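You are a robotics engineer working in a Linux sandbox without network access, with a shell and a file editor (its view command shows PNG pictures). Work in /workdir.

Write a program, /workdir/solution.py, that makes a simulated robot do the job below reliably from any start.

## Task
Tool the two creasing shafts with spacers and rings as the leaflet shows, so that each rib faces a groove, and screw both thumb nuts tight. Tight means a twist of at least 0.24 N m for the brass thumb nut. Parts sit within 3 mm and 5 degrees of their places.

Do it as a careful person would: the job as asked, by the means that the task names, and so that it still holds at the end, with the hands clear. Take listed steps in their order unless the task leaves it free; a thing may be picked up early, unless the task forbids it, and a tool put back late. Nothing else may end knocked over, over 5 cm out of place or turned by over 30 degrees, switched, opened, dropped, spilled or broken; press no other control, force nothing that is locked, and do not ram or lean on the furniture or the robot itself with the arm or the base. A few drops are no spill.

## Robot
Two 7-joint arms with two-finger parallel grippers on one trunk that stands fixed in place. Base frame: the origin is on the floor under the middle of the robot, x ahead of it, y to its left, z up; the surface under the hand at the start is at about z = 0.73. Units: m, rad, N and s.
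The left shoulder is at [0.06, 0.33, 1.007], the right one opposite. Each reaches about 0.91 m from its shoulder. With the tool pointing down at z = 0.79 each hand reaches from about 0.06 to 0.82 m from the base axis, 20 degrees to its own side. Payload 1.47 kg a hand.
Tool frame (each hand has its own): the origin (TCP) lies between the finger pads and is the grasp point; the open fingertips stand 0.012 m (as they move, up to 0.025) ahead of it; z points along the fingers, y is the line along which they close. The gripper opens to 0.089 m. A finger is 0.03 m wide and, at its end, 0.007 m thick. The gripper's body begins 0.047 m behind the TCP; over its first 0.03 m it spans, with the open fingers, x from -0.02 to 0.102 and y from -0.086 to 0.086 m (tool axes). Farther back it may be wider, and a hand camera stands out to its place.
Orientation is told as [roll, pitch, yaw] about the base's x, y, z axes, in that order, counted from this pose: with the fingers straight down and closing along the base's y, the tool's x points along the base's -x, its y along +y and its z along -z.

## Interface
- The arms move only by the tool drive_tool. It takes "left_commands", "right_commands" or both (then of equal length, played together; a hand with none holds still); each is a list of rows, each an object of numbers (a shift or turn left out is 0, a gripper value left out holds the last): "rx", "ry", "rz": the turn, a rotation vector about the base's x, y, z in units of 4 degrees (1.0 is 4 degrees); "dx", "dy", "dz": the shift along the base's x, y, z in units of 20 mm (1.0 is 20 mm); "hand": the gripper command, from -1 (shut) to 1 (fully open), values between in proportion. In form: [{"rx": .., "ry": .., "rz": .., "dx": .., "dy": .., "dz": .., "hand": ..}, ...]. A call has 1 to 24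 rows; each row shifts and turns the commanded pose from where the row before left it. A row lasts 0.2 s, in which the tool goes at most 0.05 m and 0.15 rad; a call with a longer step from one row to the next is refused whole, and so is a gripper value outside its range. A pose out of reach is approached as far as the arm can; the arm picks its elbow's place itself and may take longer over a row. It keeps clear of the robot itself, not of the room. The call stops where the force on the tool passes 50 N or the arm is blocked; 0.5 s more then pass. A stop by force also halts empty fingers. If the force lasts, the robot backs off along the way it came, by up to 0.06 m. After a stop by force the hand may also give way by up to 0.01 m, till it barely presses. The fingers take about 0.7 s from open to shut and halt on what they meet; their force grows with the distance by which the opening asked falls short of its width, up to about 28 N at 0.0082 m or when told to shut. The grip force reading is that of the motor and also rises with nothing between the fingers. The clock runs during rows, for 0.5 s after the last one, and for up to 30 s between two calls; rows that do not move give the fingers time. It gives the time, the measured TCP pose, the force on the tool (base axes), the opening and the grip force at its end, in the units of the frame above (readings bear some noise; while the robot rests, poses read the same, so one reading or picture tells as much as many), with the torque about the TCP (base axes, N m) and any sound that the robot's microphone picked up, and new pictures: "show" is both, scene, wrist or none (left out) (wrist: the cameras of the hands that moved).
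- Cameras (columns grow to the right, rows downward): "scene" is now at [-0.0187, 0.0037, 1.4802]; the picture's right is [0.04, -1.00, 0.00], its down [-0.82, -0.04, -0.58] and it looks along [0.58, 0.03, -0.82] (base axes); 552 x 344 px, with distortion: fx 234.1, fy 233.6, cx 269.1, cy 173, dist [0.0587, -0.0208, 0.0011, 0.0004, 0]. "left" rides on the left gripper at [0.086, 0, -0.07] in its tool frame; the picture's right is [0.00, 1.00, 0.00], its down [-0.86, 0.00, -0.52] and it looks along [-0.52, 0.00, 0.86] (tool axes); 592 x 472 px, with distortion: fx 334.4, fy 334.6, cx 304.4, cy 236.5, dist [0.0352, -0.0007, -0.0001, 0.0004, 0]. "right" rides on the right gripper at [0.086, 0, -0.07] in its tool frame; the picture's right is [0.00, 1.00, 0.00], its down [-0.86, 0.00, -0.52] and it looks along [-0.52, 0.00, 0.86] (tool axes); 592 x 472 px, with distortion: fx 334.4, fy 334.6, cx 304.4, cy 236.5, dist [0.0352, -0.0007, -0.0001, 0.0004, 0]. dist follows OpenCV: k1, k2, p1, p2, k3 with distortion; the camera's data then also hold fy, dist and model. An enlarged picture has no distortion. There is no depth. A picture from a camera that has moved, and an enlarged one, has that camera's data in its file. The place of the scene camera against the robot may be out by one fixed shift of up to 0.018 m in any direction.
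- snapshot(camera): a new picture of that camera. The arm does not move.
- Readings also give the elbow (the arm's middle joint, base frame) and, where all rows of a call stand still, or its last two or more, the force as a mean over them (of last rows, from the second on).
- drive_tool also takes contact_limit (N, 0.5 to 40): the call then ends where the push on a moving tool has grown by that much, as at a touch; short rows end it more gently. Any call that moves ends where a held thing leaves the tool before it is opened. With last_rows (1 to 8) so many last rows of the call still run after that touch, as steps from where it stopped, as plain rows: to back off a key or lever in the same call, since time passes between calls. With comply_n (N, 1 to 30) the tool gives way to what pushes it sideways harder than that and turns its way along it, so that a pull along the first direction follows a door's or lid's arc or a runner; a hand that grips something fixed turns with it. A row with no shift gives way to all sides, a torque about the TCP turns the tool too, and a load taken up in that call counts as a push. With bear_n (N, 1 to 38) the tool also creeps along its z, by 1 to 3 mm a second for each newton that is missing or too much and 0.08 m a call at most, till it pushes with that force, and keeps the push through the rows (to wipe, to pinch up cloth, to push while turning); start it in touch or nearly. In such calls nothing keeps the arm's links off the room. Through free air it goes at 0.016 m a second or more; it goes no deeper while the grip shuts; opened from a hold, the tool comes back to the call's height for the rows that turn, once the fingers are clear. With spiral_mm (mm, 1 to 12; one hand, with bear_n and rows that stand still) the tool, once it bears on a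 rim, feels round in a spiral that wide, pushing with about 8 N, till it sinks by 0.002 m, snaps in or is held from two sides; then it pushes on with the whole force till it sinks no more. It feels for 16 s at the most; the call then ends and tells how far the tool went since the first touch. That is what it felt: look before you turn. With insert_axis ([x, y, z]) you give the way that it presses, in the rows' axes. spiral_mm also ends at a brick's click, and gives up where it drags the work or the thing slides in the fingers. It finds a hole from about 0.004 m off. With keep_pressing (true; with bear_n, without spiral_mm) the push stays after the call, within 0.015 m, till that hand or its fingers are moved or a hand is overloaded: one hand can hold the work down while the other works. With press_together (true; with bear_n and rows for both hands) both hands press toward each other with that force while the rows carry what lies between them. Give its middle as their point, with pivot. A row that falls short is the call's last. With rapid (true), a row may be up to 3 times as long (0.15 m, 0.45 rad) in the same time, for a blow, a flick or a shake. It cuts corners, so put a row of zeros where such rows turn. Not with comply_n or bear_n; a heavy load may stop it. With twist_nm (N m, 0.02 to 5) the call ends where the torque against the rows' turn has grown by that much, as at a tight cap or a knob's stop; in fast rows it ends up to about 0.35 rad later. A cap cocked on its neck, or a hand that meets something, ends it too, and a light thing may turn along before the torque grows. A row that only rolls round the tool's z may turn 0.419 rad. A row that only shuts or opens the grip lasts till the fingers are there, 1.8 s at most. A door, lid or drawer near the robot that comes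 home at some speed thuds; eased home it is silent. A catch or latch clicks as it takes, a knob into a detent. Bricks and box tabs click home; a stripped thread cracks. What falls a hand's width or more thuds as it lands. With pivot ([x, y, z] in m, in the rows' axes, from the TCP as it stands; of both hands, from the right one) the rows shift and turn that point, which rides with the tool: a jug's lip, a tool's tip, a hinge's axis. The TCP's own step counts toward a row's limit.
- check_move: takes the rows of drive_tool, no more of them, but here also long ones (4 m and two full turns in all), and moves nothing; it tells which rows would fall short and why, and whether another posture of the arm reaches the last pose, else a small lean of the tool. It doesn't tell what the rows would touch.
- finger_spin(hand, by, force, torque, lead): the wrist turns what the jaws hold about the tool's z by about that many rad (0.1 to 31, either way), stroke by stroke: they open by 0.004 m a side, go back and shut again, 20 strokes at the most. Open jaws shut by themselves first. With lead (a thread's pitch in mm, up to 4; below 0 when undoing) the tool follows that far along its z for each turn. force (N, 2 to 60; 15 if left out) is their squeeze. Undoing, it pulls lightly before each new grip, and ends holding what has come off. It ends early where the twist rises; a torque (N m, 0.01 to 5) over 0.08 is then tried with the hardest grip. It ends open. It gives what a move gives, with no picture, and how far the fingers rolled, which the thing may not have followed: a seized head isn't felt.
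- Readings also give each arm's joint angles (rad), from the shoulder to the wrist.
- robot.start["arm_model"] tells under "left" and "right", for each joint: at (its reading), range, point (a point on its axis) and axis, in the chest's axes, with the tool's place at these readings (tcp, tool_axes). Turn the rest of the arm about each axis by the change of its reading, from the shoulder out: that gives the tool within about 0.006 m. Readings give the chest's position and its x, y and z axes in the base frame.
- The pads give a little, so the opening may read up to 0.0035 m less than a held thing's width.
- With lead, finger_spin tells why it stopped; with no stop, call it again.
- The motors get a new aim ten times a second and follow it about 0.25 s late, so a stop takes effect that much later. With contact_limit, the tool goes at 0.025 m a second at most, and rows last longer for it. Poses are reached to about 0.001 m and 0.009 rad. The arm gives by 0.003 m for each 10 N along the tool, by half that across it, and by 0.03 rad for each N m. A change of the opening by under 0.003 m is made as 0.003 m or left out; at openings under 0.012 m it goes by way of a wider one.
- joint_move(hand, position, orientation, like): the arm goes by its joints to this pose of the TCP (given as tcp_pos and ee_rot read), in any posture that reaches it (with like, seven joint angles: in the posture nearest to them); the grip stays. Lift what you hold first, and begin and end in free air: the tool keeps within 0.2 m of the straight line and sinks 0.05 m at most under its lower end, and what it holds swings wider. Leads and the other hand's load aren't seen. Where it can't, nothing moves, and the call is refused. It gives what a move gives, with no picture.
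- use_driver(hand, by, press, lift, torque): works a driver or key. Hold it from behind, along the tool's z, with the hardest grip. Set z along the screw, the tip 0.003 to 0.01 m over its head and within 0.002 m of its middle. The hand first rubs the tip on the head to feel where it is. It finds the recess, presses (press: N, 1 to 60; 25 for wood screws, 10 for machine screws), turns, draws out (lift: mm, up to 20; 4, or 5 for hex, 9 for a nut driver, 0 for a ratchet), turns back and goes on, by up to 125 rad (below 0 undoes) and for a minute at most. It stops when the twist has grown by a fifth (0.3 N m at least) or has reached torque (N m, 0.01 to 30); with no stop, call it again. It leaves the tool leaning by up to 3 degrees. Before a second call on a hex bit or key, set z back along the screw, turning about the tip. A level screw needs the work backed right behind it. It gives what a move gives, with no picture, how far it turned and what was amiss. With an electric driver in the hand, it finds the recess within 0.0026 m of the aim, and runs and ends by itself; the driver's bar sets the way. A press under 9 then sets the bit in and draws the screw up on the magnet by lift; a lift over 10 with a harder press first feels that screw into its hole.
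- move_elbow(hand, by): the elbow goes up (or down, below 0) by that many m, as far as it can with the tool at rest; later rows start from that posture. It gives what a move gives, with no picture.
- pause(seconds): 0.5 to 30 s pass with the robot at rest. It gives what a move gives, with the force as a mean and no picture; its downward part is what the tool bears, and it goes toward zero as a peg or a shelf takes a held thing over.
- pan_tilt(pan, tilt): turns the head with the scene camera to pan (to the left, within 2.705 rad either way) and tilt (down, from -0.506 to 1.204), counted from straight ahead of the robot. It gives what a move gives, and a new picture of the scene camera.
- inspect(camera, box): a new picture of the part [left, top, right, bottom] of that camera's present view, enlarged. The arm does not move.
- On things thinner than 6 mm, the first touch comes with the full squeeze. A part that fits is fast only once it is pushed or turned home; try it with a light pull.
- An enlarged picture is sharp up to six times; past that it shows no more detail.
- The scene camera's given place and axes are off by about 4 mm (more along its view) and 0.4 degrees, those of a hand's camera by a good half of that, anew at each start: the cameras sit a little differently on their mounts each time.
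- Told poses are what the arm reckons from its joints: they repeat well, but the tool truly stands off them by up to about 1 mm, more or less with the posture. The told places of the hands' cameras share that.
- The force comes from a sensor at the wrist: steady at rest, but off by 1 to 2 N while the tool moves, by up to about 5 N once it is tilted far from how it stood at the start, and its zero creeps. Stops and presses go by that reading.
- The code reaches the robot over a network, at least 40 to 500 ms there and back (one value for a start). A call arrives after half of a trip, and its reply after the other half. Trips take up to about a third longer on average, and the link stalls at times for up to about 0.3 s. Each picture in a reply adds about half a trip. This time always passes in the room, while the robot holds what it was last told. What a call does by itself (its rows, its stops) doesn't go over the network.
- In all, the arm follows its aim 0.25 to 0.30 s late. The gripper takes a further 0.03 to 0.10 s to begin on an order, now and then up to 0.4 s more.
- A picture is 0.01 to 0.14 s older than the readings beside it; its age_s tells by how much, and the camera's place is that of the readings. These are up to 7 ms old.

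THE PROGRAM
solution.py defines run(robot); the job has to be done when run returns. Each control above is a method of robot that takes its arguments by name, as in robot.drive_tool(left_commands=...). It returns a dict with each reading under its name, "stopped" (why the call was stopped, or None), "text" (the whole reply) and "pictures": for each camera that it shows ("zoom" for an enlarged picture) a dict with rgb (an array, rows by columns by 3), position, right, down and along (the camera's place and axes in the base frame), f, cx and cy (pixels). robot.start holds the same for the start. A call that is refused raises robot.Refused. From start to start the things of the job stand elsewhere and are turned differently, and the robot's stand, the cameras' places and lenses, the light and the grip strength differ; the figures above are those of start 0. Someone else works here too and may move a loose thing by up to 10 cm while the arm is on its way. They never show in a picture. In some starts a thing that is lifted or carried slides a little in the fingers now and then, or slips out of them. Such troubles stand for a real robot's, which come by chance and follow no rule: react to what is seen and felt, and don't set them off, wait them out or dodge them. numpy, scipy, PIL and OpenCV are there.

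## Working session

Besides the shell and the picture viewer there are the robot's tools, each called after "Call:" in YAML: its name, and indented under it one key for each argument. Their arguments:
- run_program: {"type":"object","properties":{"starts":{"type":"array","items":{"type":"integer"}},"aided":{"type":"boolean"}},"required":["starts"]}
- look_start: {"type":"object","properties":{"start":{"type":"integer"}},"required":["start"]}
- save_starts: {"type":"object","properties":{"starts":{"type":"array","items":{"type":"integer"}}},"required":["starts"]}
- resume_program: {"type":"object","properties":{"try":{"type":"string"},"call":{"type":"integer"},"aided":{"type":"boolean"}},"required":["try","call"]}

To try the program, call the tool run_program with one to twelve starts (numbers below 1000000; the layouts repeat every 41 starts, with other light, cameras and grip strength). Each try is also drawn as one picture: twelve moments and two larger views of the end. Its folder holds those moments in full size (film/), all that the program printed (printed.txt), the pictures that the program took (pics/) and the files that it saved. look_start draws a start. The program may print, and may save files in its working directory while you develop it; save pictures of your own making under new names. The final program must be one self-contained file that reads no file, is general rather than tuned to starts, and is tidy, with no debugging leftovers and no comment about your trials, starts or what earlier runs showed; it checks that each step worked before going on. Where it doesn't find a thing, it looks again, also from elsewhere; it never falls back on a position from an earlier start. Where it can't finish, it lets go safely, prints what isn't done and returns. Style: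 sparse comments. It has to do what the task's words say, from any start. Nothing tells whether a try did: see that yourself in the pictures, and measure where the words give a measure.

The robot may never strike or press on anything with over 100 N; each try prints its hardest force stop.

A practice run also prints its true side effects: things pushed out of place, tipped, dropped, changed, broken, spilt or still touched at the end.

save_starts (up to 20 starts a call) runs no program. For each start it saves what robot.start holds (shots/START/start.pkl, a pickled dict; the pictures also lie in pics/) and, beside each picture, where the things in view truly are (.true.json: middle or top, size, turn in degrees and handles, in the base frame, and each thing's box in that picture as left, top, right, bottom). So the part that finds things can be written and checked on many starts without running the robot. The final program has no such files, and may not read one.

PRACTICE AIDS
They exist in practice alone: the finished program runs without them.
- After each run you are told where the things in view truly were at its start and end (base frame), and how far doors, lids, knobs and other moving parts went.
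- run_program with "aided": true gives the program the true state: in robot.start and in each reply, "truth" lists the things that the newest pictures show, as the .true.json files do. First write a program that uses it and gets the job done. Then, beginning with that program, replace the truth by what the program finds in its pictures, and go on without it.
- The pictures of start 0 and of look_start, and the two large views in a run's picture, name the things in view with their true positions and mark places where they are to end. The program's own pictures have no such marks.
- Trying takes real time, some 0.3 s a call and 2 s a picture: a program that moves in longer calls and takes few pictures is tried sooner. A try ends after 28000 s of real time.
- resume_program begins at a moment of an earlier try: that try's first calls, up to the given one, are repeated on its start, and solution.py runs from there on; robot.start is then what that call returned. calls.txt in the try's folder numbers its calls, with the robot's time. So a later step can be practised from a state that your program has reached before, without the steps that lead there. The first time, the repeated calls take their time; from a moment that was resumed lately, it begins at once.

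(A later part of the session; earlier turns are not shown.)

```bash
cd /workdir && cat src/30_parts.py src/35_bench.py
```

```text
class Kind:
    """A kind of part: radius is that of its top face, width what the fingers span, discs its (radius, top, bottom)."""

    def __init__(self, name, radius, bore, height, width, hue=None, faint=0.3, discs=None):
        self.name, self.radius, self.bore, self.height, self.width = name, radius, bore, height, width
        self.hue, self.faint = hue, faint
        self.discs = discs or [(radius, 0, -height)]
        self.keyed = hue is None

    def resting(self, lean):
        """Height of the part's middle when it touches the table at a lean."""
        return 0.48 * self.width * abs(np.sin(lean)) + 0.5 * self.height * abs(np.cos(lean))


# A part's frame lies in the middle of its top face; a ring's mark and flat face its -y.
# Only the nut has an underside of its own, a hub.
HUB = 0.0122
RED = Kind("red spacer", 0.01685, 0.01045, 0.012, 0.035, np.radians(-13), 0.45)
GREEN = Kind("green spacer", 0.01685, 0.01045, 0.030, 0.035, np.radians(-147))
BLUE = Kind("blue spacer", 0.01685, 0.01045, 0.020, 0.035, np.radians(147))
NUT = Kind("thumb nut", 0.0173, 0.0053, 0.016, 0.036, np.radians(-70), discs=[(0.0175, 0, -0.011), (HUB, -0.011, -0.016)])
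RIB = Kind("rib ring", 0.0226, 0.01035, 0.014, 0.048, discs=[(0.0227, 0, -0.014), (0.0245, -0.005, -0.009)])
GROOVE = Kind("groove ring", 0.0226, 0.01035, 0.014, 0.048, discs=[(0.0227, 0, -0.005), (0.0227, -0.009, -0.014)])
KINDS = (RED, GREEN, BLUE, NUT, RIB, GROOVE)


class Part:
    def __init__(self, kind, pose, marked=False, support=1.0, colour=1.0):
        self.kind, self.pose, self.marked = kind, pose, marked
        self.support, self.merit = support, support * colour
        self.axis, self.middle, self.foot = pose.R[:, 2], pose([0, 0, -kind.height / 2]), pose([0, 0, -kind.height])
        self.flat = abs(self.axis[2]) > 0.945
        self.upright = self.axis[2] > 0.945

    def distance(self, point):
        return float(np.linalg.norm((self.middle - point)[:2]))

    def turn_from(self, other):
        """The turn about the upright from another sight of the part; infinite if that showed another pose."""
        agree = self.axis @ other.axis
        if (agree if self.kind is NUT else abs(agree)) < 0.93 or (self.flat, self.marked) != (other.flat, other.marked):
            return np.inf
        if self.flat:
            return wrap(self.pose.yaw - other.pose.yaw) * self.marked
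        return wrap(2 * (heading(self.axis) - heading(other.axis))) / 2


def likeness(kind, rgb, cast):
    """How well colours suit a kind's top face; cast is the chroma of the mat in that camera."""
    c = chroma(rgb) - cast
    if kind.keyed:
        dusk = 4 / (rgb[..., 1] + 4)
        return ramp(np.hypot(c[..., 0] - 0.08, c[..., 1] - 0.07 - dusk) - 0.7 * dusk, 0.12, 0.06)
    off = np.abs(wrap(np.arctan2(c[..., 1], c[..., 0]) - kind.hue))
    return ramp(np.linalg.norm(c, axis=-1), kind.faint - 0.05, kind.faint + 0.15) * ramp(off, 0.62, 0.4)


def mat_likeness(rgb, cast):
    return ramp(np.linalg.norm(chroma(rgb) - cast, axis=-1), 0.13, 0.07)


def part_shape(kind, marked=False, on_shaft=False):
    def shape(eye):
        near, r, low = heading(eye), kind.radius, -kind.height
        pieces = [arc(r, 0, near + np.pi, 1.15, 22)]
        if kind.keyed:
            pieces.append(arc(0.023, -0.0006, near, np.pi - 1.2, 34))
            pieces.append(arc(0.0253, -0.007, near, 1.5, 26) if kind is RIB else arc(0.023, low + 0.0006, near, 1.3, 22))
            pieces.append(arc(kind.bore, 0, np.pi / 2, 2.3, 26) if marked else arc(kind.bore, 0, count=30))
            if marked:
                pieces.append(segment((-0.005, -0.008, 0), (0.005, -0.008, 0), 8))
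                pieces += [segment((x, -0.0097, 0), (x, -0.0212, 0), 14) for x in (-0.0016, 0.0016)]
                pieces += [segment((-0.0016, y, 0), (0.0016, y, 0), 2, 0.3) for y in (-0.0097, -0.0212)]
        elif kind is NUT:
            pieces += [arc(0.0178, -0.0008, near, np.pi - 1.2, 30), arc(0.0178, -0.0108, near, 1.3, 20),
                       arc(kind.bore, 0, count=24)]
        else:
            pieces += [arc(r, 0, near, np.pi - 1.2, 34), arc(r, low + 0.0004, near, 1.35, 24),
                       arc(kind.bore, 0, count=30), flanks(r, low, 0, eye, int(kind.height / 0.003))]
        outline = np.vstack(pieces)
        if on_shaft:
            behind = outline[:, :2] @ toward(near)[:2] < 0
            outline = outline[~(behind & (np.abs(outline[:, :2] @ toward(near + np.pi / 2)[:2]) < 0.0115))]
        return outline
    return shape


def covered(kind, points, eye):
    """Whether the ways from points to an eye pass through the part."""
    path = points + np.linspace(0.001, 0.05, 33)[:, None, None] * unit(eye - points)
    r, z = np.hypot(path[..., 0], path[..., 1]), path[..., 2]
    within = [(r < radius - 0.0003) & (z < high - 0.0002) & (z > low + 0.0002) for radius, high, low in kind.discs]
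    return np.any(np.any(within, axis=0) & (r > kind.bore + 0.0003), axis=0)


def solid_shape(kind):
    """Outline of a part as seen from any side."""
    def shape(eye):
        pieces = [arc(kind.bore, z, count=int(kind.bore / 0.0007)) for z in (0, -kind.height)]
        for radius, high, low in kind.discs:
            pieces += [arc(radius, high, count=36), arc(radius, low, count=36)]
            pieces.append(flanks(radius, low, high, eye, int((high - low) / 0.0025) + 1))
        outline = np.vstack(pieces)
        return outline[~covered(kind, outline[:, :3], eye)]
    return shape


def face_points(kind, middle=0.0, half=np.pi):
    inner, outer = kind.bore + 0.002, kind.radius - 0.0022
    return np.vstack([arc(r, 0, middle, half, 24)[:, :3] for r in np.linspace(inner, outer, 3)])


def colour_merit(view, cast, kind, pose, half=np.pi):
    near = heading(pose.inverse()(view.camera.p))
    face = view.colours(pose(face_points(kind, near, half)))
    merit = float(likeness(kind, face, cast).mean())
    if kind.keyed:
        rib = view.colours(pose(arc(0.0243, -0.0052, near, 1.1, 20)[:, :3]))
        yellow = float(likeness(NUT, rib, cast).mean())
        if kind is RIB:
            return min(0.3 + merit, 1.0, 1.4 * yellow)
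        around = view.colours(pose(arc(0.031, -0.002, near + np.pi, 2.0, 24)[:, :3]))
        dark = max(ramp(np.median(face) / (np.percentile(around, 70) + 1), 1.05, 0.8), ramp(np.median(face), 70, 45))
        merit = min(0.3 + merit, 1.0) * (1 - yellow) * float(dark)
    return merit


def find_mark(view, kind, pose):
    """The pose turned so that the ring's mark faces -y, or None."""
    angles = np.radians(np.arange(0, 360, 2.0))
    spokes = np.array([toward(a) for a in angles])[:, None] * np.linspace(0.012, 0.0195, 6)[:, None]
    rgb = view.colours(pose(spokes))
    signal = np.median(chroma(rgb)[..., 0] if kind is RIB else np.log(rgb.mean(2) + 20), axis=1)
    bump = np.minimum(signal - np.roll(signal, 9), signal - np.roll(signal, -9))
    bump = (np.roll(bump, 1) + bump + np.roll(bump, -1)) / 3
    if bump.max() < 0.12:
        return None
    near = np.maximum(bump - 0.5 * bump.max(), 0) * (np.cos(angles - angles[bump.argmax()]) > 0.95)
    return pose.nudged([0, 0, 0, 0, 0, np.angle(np.sum(near * np.exp(1j * angles))) + np.pi / 2])


def refine(view, cast, kind, pose, spread, on_shaft=False):
    pose, support = fit([view], part_shape(kind, False, on_shaft), pose, spread, (0.0016, 0.001, 0.0006))
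    marked = find_mark(view, kind, pose) if kind.keyed else None
    if marked:
        pose, support = fit([view], part_shape(kind, True, on_shaft), marked, np.r_[spread[:5], 0.05], (0.0008, 0.0005))
    colour = colour_merit(view, cast, kind, pose, 1.4 if on_shaft else np.pi)
    return Part(kind, pose, marked is not None, support, colour)


def measure_lying(view, cast, kind, point):
    """A part near a point of the table, lying flat or propped on the mat's edge."""
    pose, shape = upright(point), part_shape(kind)
    shifts = span(0.005, 0.001)
    flat = best_pose(view, shape, pose, lattice(shifts, shifts, [0], [0], [0], [0]), 0.0006)
    part = refine(view, cast, kind, flat, [0.002, 0.002, 0.001, 0.01, 0.01, 0])
    if part.support < 0.8:
        leans = span(0.27, 0.09)
        propped = best_pose(view, shape, pose, lattice(shifts, shifts, [-0.001], leans, leans, [0]), 0.0006)
        other = refine(view, cast, kind, propped, [0.002, 0.002, 0.001, 0.08, 0.08, 0])
        if other.support > part.support + 0.08:
            part = other
    if kind is NUT:
        hub_up = pose.nudged([0, 0, -NUT.height, 0, np.pi, 0])
        hub_up = best_pose(view, solid_shape(NUT), hub_up, lattice(shifts, shifts, [0], [0], [0], [0]), 0.0006)
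        other = settled(view, cast, NUT, hub_up, 0.001, 0.01)
        if fit([view], lambda eye: arc(HUB, -NUT.height), other.pose, [0.0002] * 3 + [0] * 3, [0.0006])[1] > 0.7:
            part = other
    return part


def paint(kind, rgb, cast, ground):
    """How well colours suit a kind from any side; ground is the brightness of what it lies on."""
    light = rgb.max(axis=-1) / (ground + 1)
    if kind is GROOVE:
        return ramp(light, 0.7, 0.5)
    return likeness(NUT if kind is RIB else kind, rgb, cast) * ramp(light, 0.15, 0.3)


def settled(view, cast, kind, pose, shift, lean):
    """The part near a pose, fitted as a solid; its colour has to fill its outline and end there."""
    shape = solid_shape(kind)
    pose, support = fit([view], shape, pose, [shift] * 3 + [lean, lean, 0], (0.003, 0.002, 0.0012, 0.0007))
    eye, pixel = pose.inverse()(view.camera.p), 0.001 * view.scale(pose.p)
    rim = view.project(pose(shape(eye)[:, :3]))
    middle, (top, foot) = rim.mean(axis=0), view.project(pose([[0, 0, 0], [0, 0, -kind.height]]))
    sides = np.array([toward(heading(top - foot) + k * np.pi / 2)[:2] for k in range(4)])
    reach = ((rim - middle) @ sides.T).max(axis=0)
    across = np.linspace(-0.6, 0.6, 7)[:, None, None] * np.roll(sides * reach[:, None], 1, axis=0)
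    edge, around = (view.sample(middle + sides * (reach[:, None] + out * pixel) + across) for out in (-2, 3))
    ground = np.percentile(around.max(axis=-1), 70)
    inner = view.sample(middle + np.vstack([0.5 * (rim - middle), 0.75 * (rim - middle)]))
    share = paint(kind, inner, cast, ground).mean()
    if kind is RIB:
        rib = view.colours(pose(arc(0.0243, -0.007, heading(eye), 1.1, 20)[:, :3]))
        share = paint(kind, rib, cast, ground).mean() * ramp(share, 0.7, 0.5)
    alike = ramp(np.linalg.norm(np.log((edge + 10) / (around + 10)), axis=-1), 0.7, 0.35)
    spill = np.sort((alike * paint(kind, around, cast, ground)).mean(axis=0))[-2:].mean()
    return Part(kind, pose, False, support, float(ramp(share, 0.25, 0.65) * ramp(spill, 0.8, 0.1)))


def measure_stray(view, cast, kind, point, floor):
    """A part in any pose on a floor, near the line of sight to a point."""
    def resting(middle, axes):
        ray = middle - view.camera.p
        middle = middle + ray * (floor + kind.resting(np.arccos(axes[2, 2])) - middle[2]) / ray[2]
        return Pose(middle + axes[:, 2] * kind.height / 2, axes)

    def best_of(leans, azimuths):
        trials = []
        for lean, azimuth in np.radians(lattice(leans, azimuths)):
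            pose = resting(point, turn([0, 0, azimuth]) @ turn([0, lean, 0]))
            scores = edge_scores(view, solid_shape(kind), pose, np.c_[shifts @ pose.R, 0 * shifts], 0.0007)
            trials.append((scores.max(), Pose(shifts[scores.argmax()]) * pose))
        trials.sort(key=lambda trial: -trial[0])
        part = max((settled(view, cast, kind, pose, 0.002, 0.1) for _, pose in trials[:4]), key=lambda p: p.merit)
        return settled(view, cast, kind, resting(part.middle, part.pose.R), 0.0005, 0.05)

    shifts = lattice(span(0.009, 0.0015), span(0.009, 0.0015), [0])
    sides = 2 if kind is NUT else 1
    on_rim = best_of([90], np.arange(0, 180 * sides, 7.5))
    leaning = best_of([28, 48, 68, 112, 132, 152][:3 * sides], np.arange(0, 360, 24))
    lying = measure_lying(view, cast, kind, resting(leaning.middle, np.eye(3)).p)
    return max((on_rim, lying, leaning), key=lambda p: p.merit - 0.15 * (p is leaning))


def spot_strays(view, cast, kind, middle, half):
    """Points near the table at which something has the colour and the size of a kind."""
    plan = Plan(view, middle, np.add(half, 0.045), middle[2] + 0.45 * kind.width, 0.002)
    r = np.hypot(*plan.offsets(0.04)) / kind.width
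    ground = cv2.medianBlur(np.uint8(plan.rgb.max(axis=2)), 51).astype(float)
    like = paint(kind, plan.rgb, cast, ground) * plan.seen * (4 if kind is RIB else 1)
    edges = plan.mean_over(np.linalg.norm(edge_field(plan.rgb, 0.8), axis=2), r < 0.65)
    score = edges * (plan.mean_over(like, r < 0.45) - 0.6 * plan.mean_over(like, np.abs(r - 0.8) < 0.06))
    return [point for _, point in plan.peaks(score, 0.05, 0.016) if np.all(np.abs(point[:2] - middle[:2]) <= half)]


def measure_held(view, cast, kind, pose):
    """A part near a pose whose y lies along the grip: it may have slid and swung between the pads."""
    shape = part_shape(kind)
    near = best_pose(view, shape, pose, lattice(span(0.003, 0.0005), span(0.001, 0.0005), [0], [0], [0], [0]), 0.0004)
    part = refine(view, cast, kind, near, [0.001, 0.001, 0.0004, 0.003, 0.005, 0])
    if part.support < 0.75:
        steps = lattice(span(0.014, 0.001), [0], span(0.009, 0.001), [0], span(0.42, 0.06), [0])
        other = refine(view, cast, kind, best_pose(view, shape, pose, steps, 0.0006), [0.002, 0.001, 0.002, 0.005, 0.06, 0])
        if other.support > part.support + 0.08:
            return other
    return part


def measure_seated(view, cast, kind, pose):
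    """A part on a shaft, near the height of a pose."""
    steps = lattice(span(0.0015, 0.0005), span(0.0015, 0.0005), span(0.006, 0.001), [0], [0], [0])
    near = best_pose(view, part_shape(kind, on_shaft=True), pose, steps, 0.0005)
    return refine(view, cast, kind, near, [0.0005, 0.0005, 0.002, 0, 0, 0], on_shaft=True)


def find_parts(view, cast, middle, half, hidden):
    """Parts that lie on the level of the middle, within half of it and not at hidden places."""
    parts = []
    for kind in KINDS:
        plan = Plan(view, middle, np.add(half, 0.04), middle[2] + kind.height, 0.0015)
        dx, dy = plan.offsets(0.036)
        r = np.hypot(dx, dy)
        like = likeness(kind, plan.rgb, cast) * plan.seen
        score = plan.mean_over(like, (r > kind.bore + 0.001) & (r < kind.radius - 0.001))
        score -= (0.3 if kind.keyed else 0.7) * plan.mean_over(like, np.abs(r - kind.radius - 0.008) < 0.003)
        field = edge_field(plan.rgb, 0.8)
        rims = (np.abs(r - kind.radius) < 0.001) | (np.abs(r - kind.bore) < 0.001)
        double = 2 * np.arctan2(dx, dy)
        for channel, wave in enumerate((np.cos(double), np.sin(double))):
            score += 0.6 * plan.mean_over(field[..., channel], rims * wave)
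        points = [point for _, point in plan.peaks(score, 0.75 if kind.keyed else 0.55, 0.02)
                  if np.all(np.abs(point[:2] - middle[:2]) <= half)
                  and view.inside(view.project(point + arc(kind.radius, 0, count=8)[:, :3])).all()
                  and not hidden(point - [0, 0, kind.height])
                  and colour_merit(view, cast, kind, upright(point)) > 0.25]
        parts += [measure_lying(view, cast, kind, point) for point in points[:8]]
    return parts


def distinct(parts):
    kept = []
    for part in sorted(parts, key=lambda p: -p.merit):
        if all(other.distance(part.middle) > 0.027 for other in kept):
            kept.append(part)
    return kept


def mat_cast(view, middle, half):
    plan = Plan(view, middle, half, middle[2], 0.006)
    values = chroma(plan.rgb[plan.seen])
    cast = np.median(values, axis=0)
    for radius in (0.15, 0.08, 0.05):
        close = np.linalg.norm(values - cast, axis=1) < radius
        cast = np.median(values[close], axis=0) if close.any() else cast
    return cast
# The leaflet's frame lies in the middle of its lower edge; it leans back along its x.
SHEET = np.array([(0, 0.21, 0.002), (0, -0.21, 0.002), (0.15, -0.21, 0.263), (0.15, 0.21, 0.263)])


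def sheet_points(across, up):
    """Points of the leaflet's face, given as shares of its width from the left and of its height."""
    return SHEET[0] + np.multiply.outer(across, SHEET[1] - SHEET[0]) + np.multiply.outer(up, SHEET[3] - SHEET[0])


def sheet_shape(eye):
    return np.vstack([segment(a, b, 30, 0.03) for a, b in zip(SHEET, np.roll(SHEET, -1, 0))])


def find_leaflet(view, level):
    """The place where a sheet of the leaflet's size is brighter than its surroundings and its dark panel."""
    bright = np.log(view.soft.min(axis=2) + 10)
    white = np.percentile(bright[:view.size[1] // 2], 98)
    t = np.linspace(0.08, 0.92, 6)

    def rim(inset):
        sides = [(t, 0 * t + inset), (t, 0 * t + 1 - inset), (0 * t + inset * 0.7, t), (0 * t + 1 - inset * 0.7, t)]
        return np.vstack([sheet_points(*side) for side in sides])

    panel = 0.62 + 0.3 * t
    points = np.vstack([rim(0.022), sheet_points(0.75 + 0.2 * t, 0.33 + 0 * t), sheet_points(0.33 + 0.13 * t, 0.2 + 0 * t),
                        rim(-0.04), sheet_points(panel, 0.09 + 0 * t), sheet_points(panel, 0.18 + 0 * t)])
    feet = lattice(0.75 + span(0.36, 0.008), span(0.45, 0.008), [level])
    best = (0.0, None)
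    for yaw in span(0.3, 0.06):
        pixels = view.project(feet[:, None] + upright([0, 0, 0], yaw)(points))
        inner, outer = np.split(view.sample(pixels, bright), 2, axis=1)
        score = np.clip(inner - outer, -0.3, 0.3) + 0.3 * np.minimum(inner - white + 0.3, 0)
        score = score.mean(axis=1) * view.inside(pixels).mean(axis=1)
        if score.max() > best[0]:
            best = (score.max(), upright(feet[score.argmax()], yaw))
    if best[0] < 0.13:
        return None
    return fit([view], sheet_shape, best[1], [0.01, 0.01, 0, 0, 0, 0.05], (0.012, 0.006))[0]


def spot_stand(view, leaflet, level):
    """Rough pose of the stand's blue plate, either way round."""
    middle = np.array([0.55, 0.0, level])
    plan = Plan(view, middle, (0.4, 0.55), level + PLATE[2], 0.004)
    blue = likeness(BLUE, plan.rgb, mat_cast(view, leaflet([-0.15, 0, 0]), (0.13, 0.3))) * plan.seen
    blue *= leaflet.inverse()(lattice(plan.x, plan.y, [level]))[:, 0].reshape(blue.shape) < 0.01
    dx, dy = plan.offsets(0.16)
    best = (0.4, None)
    for yaw in np.radians(np.arange(0, 180, 5)):
        outside = np.maximum(np.abs(dx * np.cos(yaw) + dy * np.sin(yaw)) - PLATE[0],
                             np.abs(dy * np.cos(yaw) - dx * np.sin(yaw)) - PLATE[1])
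        score = plan.mean_over(blue, outside < 0) - plan.mean_over(blue, (outside > 0.002) & (outside < 0.02))
        for value, point in plan.peaks(score, best[0], 0.1)[:1]:
            best = (value, upright(point, yaw))
    return best[1]


def measure_stand(view, rough, stacks=None):
    """The stand near a rough pose, turned the way its yellow label says; gives the pose and its support."""
    shape, options = stand_shape(stacks), []
    cast = mat_cast(view, rough.p - [0, 0, PLATE[2]], (0.16, 0.2))
    label = lattice(SHAFT_X["rib"] + span(0.015, 0.005), -0.036 + span(0.003, 0.003), [0])
    steps = lattice(span(0.018, 0.002), span(0.018, 0.002), [0], [0], [0], span(0.075, 0.025))
    for half_turn in (0, np.pi):
        pose = best_pose(view, shape, rough.nudged([0, 0, 0, 0, 0, half_turn]), steps, 0.001)
        pose, support = fit([view], shape, pose, [0.004, 0.004, 0.012, 0, 0, 0.03], (0.005, 0.003, 0.002, 0.0012))
        yellow = float(likeness(NUT, view.colours(pose(label)), cast).mean())
        options.append((support + yellow, pose, support * (yellow > 0.2)))
    return max(options, key=lambda option: option[0])[1:]


def square(middle, half, height=0.0):
    """Corners of an upright box that stands on the middle."""
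    half = np.broadcast_to(half, 2)
    return middle + lattice([-half[0], half[0]], [-half[1], half[1]], [0, height])


class Bench:
    """What is known of the table: the mat, the leaflet, the stand and the loose parts."""

    def __init__(self):
        self.level = 0.735
        self.leaflet = self.stand = self.mat = self.open_mat = None
        self.stacks = dict.fromkeys(SHAFT_X, 0.0)
        self.parts, self.letdowns, self.strays = [], [], set()

    def shaft(self, name, height):
        return self.stand([SHAFT_X[name], 0, height])

    def from_shafts(self, point):
        return min(np.linalg.norm((self.shaft(name, 0) - point)[:2]) for name in SHAFT_X)

    def loose(self, kind):
        return [part for part in self.parts if part.kind is kind]

    def note(self, found):
        self.parts = found + [old for old in self.parts if all(old.distance(new.middle) > 0.027 for new in found)]

    def forget(self, part):
        self.parts = [other for other in self.parts if other is not part]

    def floor(self, part):
        """The height of what a part lies on."""
        low = part.middle[2] - part.kind.resting(part.pose.lean)
        return low if low > self.level + 0.008 else self.level

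    def avoid(self, spot):
        self.open_mat = self.open_mat[np.linalg.norm((self.open_mat - spot)[:, :2], axis=1) > 0.05]

    def map_mat(self, view):
        """Finds the mat and the patches of it that look bare; gives its chroma."""
        near = self.leaflet([-0.17, 0, 0])
        cast = mat_cast(view, near, (0.14, 0.3))
        plan = Plan(view, near, (0.35, 0.65), self.level, 0.005)
        like = (mat_likeness(plan.rgb, cast) > 0.4) & plan.seen
        labels = cv2.connectedComponents(like.astype(np.uint8), connectivity=4)[1]
        points = lattice(plan.x, plan.y, [self.level]).reshape(like.shape + (3,))
        close = like & (np.linalg.norm(points - self.stand.p, axis=2) < 0.2)
        mat = labels == np.bincount(labels[close], minlength=2).argmax()
        bare = plan.mean_over(mat, np.hypot(*plan.offsets(0.035)) < 0.035) > 0.97
        self.mat, self.open_mat = points[mat], points[::3, ::3][bare[::3, ::3]]
        return cast

    def parts_in(self, view, cast, middle, half):
        """The loose parts within half of a point; kinds that may have fallen are looked for in any pose."""
        bodies = [self.stand(square(np.zeros(3), PLATE[:2], -PLATE[2])), self.leaflet(SHEET)]
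        bodies += [square(self.shaft(name, 0), 0.018, height) for name, height in self.stacks.items() if height]
        bodies += [self.stand(label_outline(x)[:, :3]) for x in SHAFT_X.values()]
        plate, *screens = (cv2.convexHull(view.project(corners).astype(np.float32)) for corners in bodies)
        middle, edge = np.r_[middle[:2], self.level], self.mat[:, 0].min() - 0.05

        def hidden(point, hulls):
            pixel = tuple(map(float, view.project(point)))
            return point[0] < edge or any(cv2.pointPolygonTest(hull, pixel, False) >= 0 for hull in hulls)

        found = find_parts(view, cast, middle, half, lambda point: hidden(point, [plate, *screens]))
        plain = [part for part in found if part.merit > 0.75]
        for kind in self.strays:
            points = [point for point in spot_strays(view, cast, kind, middle, half)
                      if point[0] > edge + 0.045 and not hidden(point, screens) and all(part.distance(point) > 0.027 for part in plain)]
            for point in points[:5]:
                for floor in (self.level, self.stand.p[2])[:1 + (kind is not BLUE and hidden(point, [plate]))]:
                    found.append(measure_stray(view, cast, kind, point, floor))
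        return distinct([part for part in found if self.credible(part) and not hidden(part.middle, screens)])

    def credible(self, part):
        """A sighting has to be clearer where the part lies oddly, or where the hand has gone in vain."""
        vain = sum(other.kind is part.kind and other.distance(part.middle) < 0.015 for other in self.letdowns)
        return part.merit > (0.45 if part.upright else 0.52) + 0.1 * vain

    def obstacles(self, near, but=None, within=0.2):
        """Balls [x, y, z, radius] that stand for all that a hand could meet near a point, but one part or shaft."""
        x, y = PLATE[:2]
        groups = [(self.stand([p for a in (-1, 1) for p in lattice(span(x, 0.006), [a * y], [0])]), 0.0),
                  (self.stand([p for a in (-1, 1) for p in lattice([a * x], span(y, 0.005), [0])]), 0.0),
                  (self.leaflet(sheet_points(*lattice(np.linspace(0, 1, 22), np.linspace(0, 1, 16)).T)), 0.011)]
        for name, stack in self.stacks.items():
            if name != but:
                groups += [([self.shaft(name, z)], 0.026 if z < stack else 0.012) for z in np.arange(0, TIP, 0.008)]
        for part in self.parts:
            if part is not but and part.distance(near) < within:
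                depths = (0, 0.008) if part.upright else np.linspace(0, part.kind.height, 3)
                groups += [(part.pose(arc(part.kind.width / 2 + 0.0005, -z, count=24)[:, :3]), 0.0) for z in depths]
        balls = np.vstack([np.c_[points, np.full(len(points), radius)] for points, radius in groups])
        apart = np.linalg.norm(balls[:, :2] - near[:2], axis=1)
        return balls[apart < np.where(balls[:, 2] > self.level + 0.06, 0.45, within)]

    def free_spots(self, but=None):
        """Bare places of the mat, well apart, those that both arms reach best first."""
        points = self.open_mat
        points = points[self.leaflet.inverse()(points)[:, 0] < -0.07]
        points = points[np.max(np.abs(self.stand.inverse()(points)[:, :2]) - PLATE[:2], axis=1) > 0.05]
        for part in self.parts:
            if part is not but:
                points = points[np.linalg.norm(points[:, :2] - part.middle[:2], axis=1) > 0.065]
        spots = []
        brink = ramp(points[:, 0] - self.mat[:, 0].min(), 0.09, 0.04)
        for point in points[np.argsort(np.hypot(points[:, 0] - 0.35, 1.5 * points[:, 1]) + 0.12 * brink)]:
            if all(np.linalg.norm(point[:2] - other[:2]) > 0.05 for other in spots):
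                spots.append(np.r_[point[:2], self.level])
        return spots
```

```bash
cd /workdir && cat src/40_hand.py src/45_plan.py src/50_arm.py
```

```text
SIDES = {"left": 1, "right": -1}
SHOULDERS = {hand: np.array([0.06, 0.33 * side, 1.007]) for hand, side in SIDES.items()}
RESTS = {hand: np.array([0.28, 0.56 * side, 1.08]) for hand, side in SIDES.items()}
OTHER = {"left": "right", "right": "left"}
UPPER_ARM, FOREARM, FLANGE, CRANK = 0.29767, 0.35116, 0.2468, 0.076
FINGERS_DOWN = np.diag([-1.0, 1.0, -1.0])
UP = np.array([0.0, 0.0, 1.0])
WIDEST = 0.089
SPARE = 0.003  # between the fingertips and what a part lies on


def fingertip(width):
    """How far the fingertips stand ahead of the TCP."""
    return np.sqrt(0.055 ** 2 - (width / 2 - 0.009035) ** 2) - 0.03


def tool_axes(azimuth, tilt):
    """Axes of a tool that points down, its camera's side heading to azimuth and raised by tilt."""
    c, s, ct, st = np.broadcast_arrays(np.cos(azimuth), np.sin(azimuth), np.cos(tilt), np.sin(tilt))
    rows = [(c * ct, s, c * st), (s * ct, -c, s * st), (st, 0 * c, -ct)]
    return np.stack([np.stack(row, -1) for row in rows], -2)


def tilt_of(tool):
    return float(np.arcsin(tool.R[2, 0]))


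def wrist(hand, tool):
    """Where the wrist joint lies, and the roll of the tool from the stance with its camera outermost."""
    hub = tool.p - FLANGE * tool.R[..., 2]
    local = np.einsum("...i,...ij->...j", hub - SHOULDERS[hand], tool.R)
    outward = np.einsum("...ij,...j->...i", tool.R[..., :2], unit(local[..., :2]))
    return hub - CRANK * outward, np.arctan2(local[..., 1], local[..., 0])


def stretch(hand, tool):
    return np.linalg.norm(wrist(hand, tool)[0] - SHOULDERS[hand], axis=-1)


def slack(hand, tool):
    """How well tool poses lie within an arm's range and away from the other arm; below zero they don't."""
    length = stretch(hand, tool)
    margins = [UPPER_ARM + FOREARM - length, length - 0.16, 0.1 * (2.85 - np.abs(wrist(hand, tool)[1]))]
    margins += [np.linalg.norm((tool.p - at[OTHER[hand]])[..., :2], axis=-1) - 0.27 for at in (SHOULDERS, RESTS)]
    return np.min(margins, axis=0)


def posture(hand, tool):
    """Joint angles that come near a tool pose with the elbow upright."""
    point, roll = wrist(hand, tool)
    span_to = point - SHOULDERS[hand]
    cosine = (span_to @ span_to - UPPER_ARM ** 2 - FOREARM ** 2) / (2 * UPPER_ARM * FOREARM)
    bend = np.arccos(np.clip(cosine, -1, 1))
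    lift = np.arctan2(np.hypot(*span_to[:2]), span_to[2]) - np.angle(UPPER_ARM + FOREARM * np.exp(1j * bend)) - 0.1773
    elbow = bend + 0.3998
    pitch = np.pi - lift - elbow - np.arcsin(tool.R[:, 2] @ toward(heading(span_to)))
    return np.array([-SIDES[hand] * heading(span_to), lift, 0, elbow, 0, pitch, SIDES[hand] * roll])


def hand_boxes(width):
    """The hand in its own frame as boxes, each from and to in x, |y| and z."""
    half = width / 2
    return np.array([(-0.0155, 0.0155, half, half + 0.009, 0.008, fingertip(width)),
                     (-0.0155, 0.0155, half, half + 0.015, -0.025, 0.008),
                     (-0.02, 0.02, 0.016, 0.06 + 0.34 * width, -0.08, -0.025),
                     (-0.042, 0.042, -1, 0.057, -0.15, -0.043),
                     (-0.062, 0.0, -1, 0.022, -0.125, -0.078),
                     (0.0, 0.117, -1, 0.03, -0.125, -0.058),
                     (-0.058, 0.058, -1, 0.058, -0.29, -0.15)])


def clearance(hand, tool, width, balls):
    """Least gap between obstacles and the hand or forearm, for each of a row of tool poses."""
    local = np.einsum("kni,kij->knj", balls[:, :3] - tool.p[:, None], tool.R, optimize=True)
    local[..., 1] = np.abs(local[..., 1])
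    gaps = [np.linalg.norm(np.maximum(np.maximum(box[::2] - local, local - box[1::2]), 0), axis=2)
            for box in hand_boxes(width)]
    point = wrist(hand, tool)[0]
    for back in np.arange(0, 0.25, 0.06):
        middle = point + back * unit(SHOULDERS[hand] - point)
        gaps.append(np.linalg.norm(balls[:, :3] - middle[:, None], axis=2) - 0.065)
    return (np.min(gaps, axis=0) - balls[:, 3]).min(axis=1, initial=1.0)


class Hold:
    """How a part sits in the fingers: upright at a tilt of the tool, with its foot at a point of the tool."""

    def __init__(self, kind, tilt, foot=None, spin=0.0, width=None):
        self.kind, self.tilt, self.spin, self.width = kind, tilt, spin, width or kind.width
        self.opening = self.width + 0.016
        if foot is None:
            aside = np.clip(-0.02 * tilt, -0.009, 0.009)
            rise = max(0.004 if kind is NUT else SPARE, kind.height - 0.014) + (0.0155 - abs(aside)) * abs(np.sin(tilt))
            foot = np.array([aside, 0, fingertip(kind.width)]) - rise * tool_axes(0, tilt)[2]
        self.foot = foot

    @classmethod
    def above(cls, kind, tilt, middle, height, width):
        """The hold in which a point of the tool, the part's middle, is at a height above the foot."""
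        return cls(kind, tilt, middle - height * tool_axes(0, tilt)[2], width=width)

    def tool(self, foot, azimuth):
        axes = tool_axes(azimuth, self.tilt)
        return Pose(foot - axes @ self.foot, axes)

    def part(self, tool):
        axes = tool.R @ tool_axes(0, self.tilt).T @ turn([0, 0, self.spin])
        return Pose(tool(self.foot) + self.kind.height * axes[:, 2], axes)

    def seen_as(self, tool, part):
        """This hold, corrected by a sight of the part."""
        axes = tool_axes(0, self.tilt) @ tool.R.T @ part.pose.R
        tilt = self.tilt + np.arctan2(axes[0, 2], axes[2, 2])
        spin = heading((tool_axes(0, tilt) @ tool.R.T @ part.pose.R)[:, 0]) if part.marked else self.spin
        return Hold(self.kind, tilt, tool.inverse()(part.foot), spin)

    def hover(self, tip, azimuth):
        """The tool pose above a shaft from which its tip is seen past the part."""
        aside = np.stack([np.cos(azimuth), np.sin(azimuth), 0 * azimuth], -1) * (0.018 + 0.045 * max(self.tilt, 0))
        return self.tool(tip + 0.04 * UP - aside, azimuth)

    def deepest(self, tip, seat):
        """The lowest place of the part's foot on a shaft: its seat, or where the tip nears the palm."""
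        return np.r_[tip[:2], max(seat, tip[2] - (self.foot[2] + 0.04) / np.cos(self.tilt))]


def raised(tool, z):
    p = np.array(tool.p)
    p[..., 2] = z
    return Pose(p, tool.R)
TILTS = (0.0, 0.06, 0.12, -0.12, 0.19, 0.27, -0.25, 0.38, -0.38, 0.5)
STEEPEST = 1.05
AZIMUTHS = np.linspace(0, 2 * np.pi, 32, endpoint=False)
# To the pads a ring is eight-sided: a grip between a corner and a side lets it snap round.
FACET_COSTS = np.tile([0.4, 2.5, 0.0, 2.5], 8)
HANDS = tuple(SIDES)
CLEAR, CARRY = 0.115, 0.222


class Move:
    """A part, the hand and hold that take it, and where it goes: onto the shaft or first to a spot of the mat."""

    def __init__(self, cost, part, hand, hold, take, give, spot=None, release=None):
        self.cost, self.part, self.hand, self.hold = cost, part, hand, hold
        self.take, self.give, self.spot, self.release = take, give, spot, release


def stance_costs(hand, tools, width, balls):
    """Cost of each azimuth, given rows of tool poses that must be reached, the lowest row first."""
    room = np.min([slack(hand, tool) for tool in tools], axis=0)
    costs = np.full(len(room), np.inf)
    able = room > 0.004
    if able.any():
        gap = clearance(hand, Pose(tools[0].p[able], tools[0].R[able]), width, balls)
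        crowding = np.select([gap > 0.002, gap > -0.002], [2 * ramp(gap, 0.012, 0.002), 20 - 2000 * gap], np.inf)
        costs[able] = crowding + ramp(room[able], 0.03, 0.004)
    return costs


def tilt_cost(tilt):
    return max(3 * tilt, -4 * tilt)


def table_costs(hand, hold, foot, azimuths, balls):
    low = hold.tool(foot, np.asarray(azimuths))
    return stance_costs(hand, [low, raised(low, foot[2] + CLEAR)], hold.opening, balls)


def mat_costs(bench, part, foot, azimuths):
    """Costs by hand, tilt and azimuth of holding a part while it stands at a place of the table."""
    balls = bench.obstacles(foot, part)
    return np.array([[table_costs(hand, Hold(part.kind, tilt), foot, azimuths, balls) + tilt_cost(tilt)
                      for tilt in TILTS] for hand in HANDS])


def shaft_costs(bench, hand, hold, shaft, azimuths):
    tip, azimuths = bench.shaft(shaft, TIP), np.asarray(azimuths)
    low = hold.tool(hold.deepest(tip, bench.shaft(shaft, bench.stacks[shaft])[2]), azimuths)
    tools = [low, hold.tool(tip, azimuths), hold.hover(tip, azimuths)]
    costs = stance_costs(hand, tools, hold.opening, bench.obstacles(tip, shaft))
    return costs + tilt_cost(hold.tilt) + 9 * (hold.tilt > 0.4)


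def best_by_turn(first, second):
    """For each turn of the part between two places, the least cost and its hand, tilt and first azimuth."""
    flat = np.stack([(first + np.roll(second, -k, axis=2)).ravel() for k in range(len(AZIMUTHS))])
    return flat.min(axis=1), np.column_stack(np.unravel_index(flat.argmin(axis=1), first.shape))


def plan_part(bench, part, shaft, effort, detour):
    """Ways for an upright part onto a shaft, either straight or by way of a spot of the mat."""
    keyed = part.kind.keyed
    azimuths = AZIMUTHS + keyed * part.pose.yaw
    offset = keyed * (bench.stand.yaw - part.pose.yaw)
    take = mat_costs(bench, part, part.foot, azimuths) + keyed * FACET_COSTS
    take += np.array([[effort(hand, azimuths)] for hand in HANDS])
    give = np.array([[shaft_costs(bench, hand, Hold(part.kind, tilt), shaft, azimuths + offset)
                      for tilt in TILTS] for hand in HANDS])
    turns = np.arange(len(AZIMUTHS))
    turning = 0.05 * np.abs(wrap(AZIMUTHS))
    legs = []
    if not detour:
        costs, ways = best_by_turn(take, give)
        legs.append((np.where(turns == 0, costs, np.inf) if keyed else costs + turning, ways, offset, None))
    for spot in bench.free_spots(part)[:14] if detour else ():
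        there = mat_costs(bench, part, spot, azimuths)
        costs, ways = best_by_turn(take - 0.7 * keyed * FACET_COSTS, there)
        onward = best_by_turn(there, give + keyed * FACET_COSTS)[0]
        legs.append((costs + turning + (onward[-turns] if keyed else onward.min()) + 2.5, ways, 0.0, spot))
    moves = []
    for costs, ways, offset, spot in legs:
        k = costs.argmin()
        h, t, a = ways[k]
        give_at = azimuths[a] + AZIMUTHS[k] + offset
        moves.append(Move(costs[k], part, HANDS[h], Hold(part.kind, TILTS[t]), azimuths[a], give_at, spot))
    return moves


def plan_release(bench, hand, hold, but=None):
    """The cost, spot and azimuth at which a hand best sets down what it holds."""
    options = [(np.inf, None, None)]
    for spot in bench.free_spots(but)[:40]:
        outward, distance = heading(spot - SHOULDERS[hand]), np.linalg.norm((spot - SHOULDERS[hand])[:2])
        steep = hold.tilt > 0.55
        if not steep or distance > 0.44:
            azimuths = outward + (span(0.4, 0.2) if steep else span(1.5, 0.5))
            costs = table_costs(hand, hold, spot, azimuths, bench.obstacles(spot, but, 0.4))
            costs += 2 * steep * np.abs(azimuths - outward)
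            rank = 0.03 * len(options) + 10 * max(distance - 0.55, 0) + 2 * (bench.from_shafts(spot) < 0.145)
            options.append((costs.min() + rank, spot, azimuths[costs.argmin()]))
    return min(options, key=lambda option: option[0])


def plan_righting(bench, part, effort, whim):
    """Ways to set a toppled part on its foot, or an inverted nut on its rim, by tilting the hand.

    Where the hand cannot tilt far enough, it takes the part as it lies to a better spot.
    """
    kind, lean, facing = part.kind, part.pose.lean, heading(part.axis)
    foot = np.r_[part.middle[:2], bench.floor(part)]
    height, aside = part.middle[2] - foot[2], 0.004 * part.flat
    if part.flat:
        ways = [(azimuth, np.pi / 2, kind.width) for azimuth in AZIMUTHS[::2]]
    else:
        ways = [(facing, lean, kind.width), (facing + np.pi, np.pi if kind is NUT else np.pi - lean, kind.width)]
    if abs(part.axis[2]) < 0.3:
        ways += [(facing + side * np.pi / 2, np.pi, kind.height) for side in (-1, 1)]
    balls, moves = bench.obstacles(foot, part), []
    for hand, (take, angle, width) in itertools.product(HANDS, ways):
        options = []
        for tilt in (-0.52, *TILTS):
            depth = (height - SPARE - abs((0.0155 + np.sign(tilt) * aside) * np.sin(tilt))) / np.cos(tilt)
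            middle = np.array([aside, 0, fingertip(width) - min(depth, 0.011)])
            hold = release = Hold.above(kind, tilt, middle, height, width)
            cost = table_costs(hand, hold, foot, [take], balls)[0] + effort(hand, np.array([take]))[0] + 3
            short = max(tilt + angle - STEEPEST, 0)
            if short < (0.05 if part.flat else 0.65):
                steep = tilt + angle - short
                corner = (0.0155 + aside) * abs(np.sin(steep)) + min(depth, 0.011) * np.cos(steep)
                drop = max(kind.resting(np.pi / 2 if part.flat else short), corner)
                release = Hold.above(kind, steep, middle, drop, width)
            cost += 8 + 5 * whim + tilt_cost(tilt) if release is hold else 2 * abs(short - 0.15 * (not part.flat))
            options.append(Move(cost, part, hand, hold, take, None, None, release))
        moves.append(min(options, key=lambda move: move.cost))
    moves = [move for move in sorted(moves, key=lambda move: move.cost)[:5] if np.isfinite(move.cost)]
    for move in moves:
        more, move.spot, move.give = plan_release(bench, move.hand, move.release, part)
        move.cost += more
    return moves


def plan_move(bench, parts, shaft, busy, tool, whim):
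    """The best move for any of the parts; the busy hand and its stance are favoured, and whim varies the choice."""
    def effort(hand, azimuths):
        cost = 0.08 * np.abs(wrap(azimuths - tool.yaw)) if hand == busy else 0.8
        return cost + min(0.4 * whim, 1.5) * np.cos(azimuths - 2.4 * whim) ** 2

    def rank(move):
        part = move.part
        hemmed_in = part.upright and bench.from_shafts(part.middle) < 0.1
        return move.cost + 0.5 * part.distance(tool.p) + 20 * max(0.65 - part.merit, 0) - 6 * hemmed_in

    moves = [move for part in parts if not part.upright for move in plan_righting(bench, part, effort, whim)]
    for detour in (False, True):
        moves += [move for part in parts if part.upright for move in plan_part(bench, part, shaft, effort, detour)]
        best = min((move for move in moves if np.isfinite(move.cost)), key=rank, default=None)
        if best and best.cost < 4.0:
            break
    return best


def plan_strokes(bench, shaft, busy):
    """The hand, hold, first azimuth and angle of the longest strokes that can be given to a nut."""
    seat = bench.shaft(shaft, bench.stacks[shaft])
    balls, options = bench.obstacles(seat, shaft), []
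    for hand in HANDS:
        azimuths = heading(seat - SHOULDERS[hand]) + span(2.7, 0.1)
        for tilt in TILTS[:7]:
            hold = Hold(NUT, tilt)
            tools = [hold.tool(seat + height * UP, azimuths) for height in (0, 0.035)]
            free = stance_costs(hand, tools, hold.opening, balls) < 2.0
            edges = np.flatnonzero(np.diff(np.r_[0, free, 0])).reshape(-1, 2)
            for low, high in edges:
                merit = 0.1 * (high - low) - 4 * abs(tilt) + 0.7 * (hand == busy)
                if high - low > 7:
                    options.append((merit, hand, hold, azimuths[high - 1], 0.1 * (high - low - 1)))
    return max(options, key=lambda option: option[0])[1:] if options else None
class Unfinished(Exception):
    pass


class Lost(Exception):
    """The held part has left the fingers."""


def zoom(robot, camera, lens, pose, points, mount):
    """An enlarged view of the points from a camera at a pose."""
    pixels = lens.project(points, pose)
    low = np.clip(pixels.min(axis=0), 0, lens.size - 41)
    high = np.clip(pixels.max(axis=0), low + 40, lens.size - 1)
    return View(robot.inspect(camera=camera, box=[int(v) for v in (*low, *high)])["pictures"]["zoom"], mount)


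def between(start, end, shift, angle):
    """Poses along the straight way from start to end, at most shift and angle apart."""
    rotvec = Rotation.from_matrix(end.R @ start.R.T).as_rotvec()
    count = int(max(1, np.ceil(np.linalg.norm(end.p - start.p) / shift), np.ceil(np.linalg.norm(rotvec) / angle)))
    return [Pose(start.p + s * (end.p - start.p), turn(s * rotvec) @ start.R) for s in np.arange(1, count + 1) / count]


def angle_between(a, b):
    return Rotation.from_matrix(a.R @ b.R.T).magnitude()


class Arm:
    def __init__(self, robot, name):
        self.robot, self.name = robot, name
        self.hold = self.mount = self.cast = None
        self.read(robot.start)
        self.lens = View(robot.start["pictures"][name])
        self.eye = self.pose.inverse() * self.lens.told

    def read(self, reply):
        def get(key):
            return reply[f"{self.name}_{key}"]

        self.pose = Pose(get("tcp_pos"), Rotation.from_euler("xyz", get("ee_rot")).as_matrix() @ FINGERS_DOWN)
        self.width, self.joints = get("gripper_width"), np.array(get("joint angles"))
        self.force, self.torque = np.array(get("wrist_force")), np.array(get("wrist_torque"))
        self.stopped = reply["stopped"]
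        self.time = reply["time_s"]  # dbg
        if self.stopped or "reach" in reply["text"]:  # dbg
            log("  stop", self.name, self.pose.p.round(4), self.force, self.torque, self.width, [l[:110] for l in reply["text"].split("\n") if not l.startswith(("left_", "right_", "chest", "head", "time", "left j", "right j"))])  # dbg
        if self.hold and self.width < 0.7 * self.hold.width:
            self.hold = None
            raise Lost

    def drive(self, rows, **options):
        """Plays rows; says whether they ran through without a stop."""
        for first in range(0, len(rows), 24):
            self.read(self.robot.drive_tool(**{f"{self.name}_commands": rows[first:first + 24]}, **options))
            if self.stopped:
                return False
        return True

    def follow(self, poses, **options):
        rows = []
        for a, b in zip([self.pose] + poses, poses):
            step = np.r_[(b.p - a.p) / 0.02, Rotation.from_matrix(b.R @ a.R.T).as_rotvec(degrees=True) / 4]
            rows.append(dict(zip(("dx", "dy", "dz", "rx", "ry", "rz"), map(float, step))))
        return self.drive(rows, **options)

    def move(self, pose, shift=0.03):
        return self.follow(between(self.pose, pose, shift, 0.14))

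    def feel(self, pose, limit, shift=0.02):
        """Goes slowly to a pose and stops at a touch; says whether the way was free."""
        return self.follow(between(self.pose, pose, shift, 0.05), contact_limit=limit)

    def settle(self, pose):
        for _ in range(3):
            self.move(pose)
            if np.linalg.norm(self.pose.p - pose.p) < 0.0005 and angle_between(self.pose, pose) < 0.006:
                break

    def wind(self, axis, angle, step, **options):
        """Turns clockwise about the upright through a point and sinks with the thread; says whether it went freely."""
        angles = np.linspace(0, angle, 1 + int(np.ceil(angle / step)))[1:]
        start = Pose(-axis) * self.pose
        return self.follow([upright(axis - a * LEAD * UP, -a) * start for a in angles], **options)

    def twist(self, axis):
        """The torque on the tool about the upright through a point."""
        return float(self.torque[2] - np.cross(axis - self.pose.p, self.force)[2])

    def open(self, width):
        self.hold = None
        if abs(width - self.width) > 0.003:
            self.drive([{"hand": float(np.clip(2 * width / WIDEST - 1, -1, 1))}])

    def shut(self, width):
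        """Shuts the fingers; says whether they hold something of that width."""
        if not self.drive([{"hand": -1.0}]):
            self.drive([{"dz": 0.1}, {"hand": -1.0}])
        return -0.006 < self.width - width < 0.004

    def within_reach(self, pose):
        """The pose, drawn in or pushed out from the shoulder as far as the arm needs."""
        outward = toward(heading(pose.p - SHOULDERS[self.name]))
        for _ in range(3):
            length = stretch(self.name, pose)
            pose = Pose(pose.p + (np.clip(length, 0.2, UPPER_ARM + FOREARM - 0.003) - length) * outward, pose.R)
        return pose

    def rise(self, z):
        for _ in range(3):
            way = between(self.pose, raised(self.pose, z), 0.03, 0.14)
            if self.pose.p[2] > z - 0.002 or self.follow([self.within_reach(p) if p.p[2] > z - 0.1 else p for p in way]):
                return
        raise Unfinished(f"the {self.name} hand is caught")

    def travel(self, goal):
        """Goes above everything to a pose, rolling the way round that the wrist allows."""
        goal, start = self.within_reach(goal), self.pose

        def roll(pose):
            return wrap(pose.yaw - heading(pose.p - SHOULDERS[self.name]))

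        poses = []
        for s in np.linspace(0, 1, 301):
            p = start.p + s * (goal.p - start.p)
            azimuth = heading(p - SHOULDERS[self.name]) + (1 - s) * roll(start) + s * roll(goal)
            poses.append(self.within_reach(Pose(p, tool_axes(azimuth, (1 - s) * tilt_of(start) + s * tilt_of(goal)))))
        way = [start]
        for pose, after in zip(poses, poses[1:]):
            if np.linalg.norm(after.p - way[-1].p) > 0.04 or angle_between(after, way[-1]) > 0.145:
                way.append(pose)
        self.follow(way[1:] + [goal])
        astray = np.linalg.norm(self.pose.p - goal.p) > 0.005 or angle_between(self.pose, goal) > 0.03
        if astray: log("  ASTRAY", self.name, self.time, self.joints.round(2), posture(self.name, goal).round(2), (self.pose.p - goal.p).round(3))  # dbg
        if astray or (not self.hold and np.abs(self.joints - posture(self.name, goal))[[2, 6]].max() > 0.5):
            self.repose(goal)

    def repose(self, pose):
        angles = Rotation.from_matrix(pose.R @ FINGERS_DOWN).as_euler("xyz")
        try:
            self.read(self.robot.joint_move(hand=self.name, position=pose.p.tolist(), orientation=angles.tolist(),
                                            like=posture(self.name, pose).tolist()))
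        except self.robot.Refused as why:
            log("  refused", why)  # dbg
            self.move(pose)

    def rest(self):
        point = RESTS[self.name]
        return Pose(point, tool_axes(heading(point - SHOULDERS[self.name]) - 1.5 * SIDES[self.name], 0))

    def picture(self):
        return self.robot.snapshot(camera=self.name)["pictures"][self.name]

    def look(self, points):
        return zoom(self.robot, self.name, self.lens, self.pose * self.eye, points, self.mount)
```

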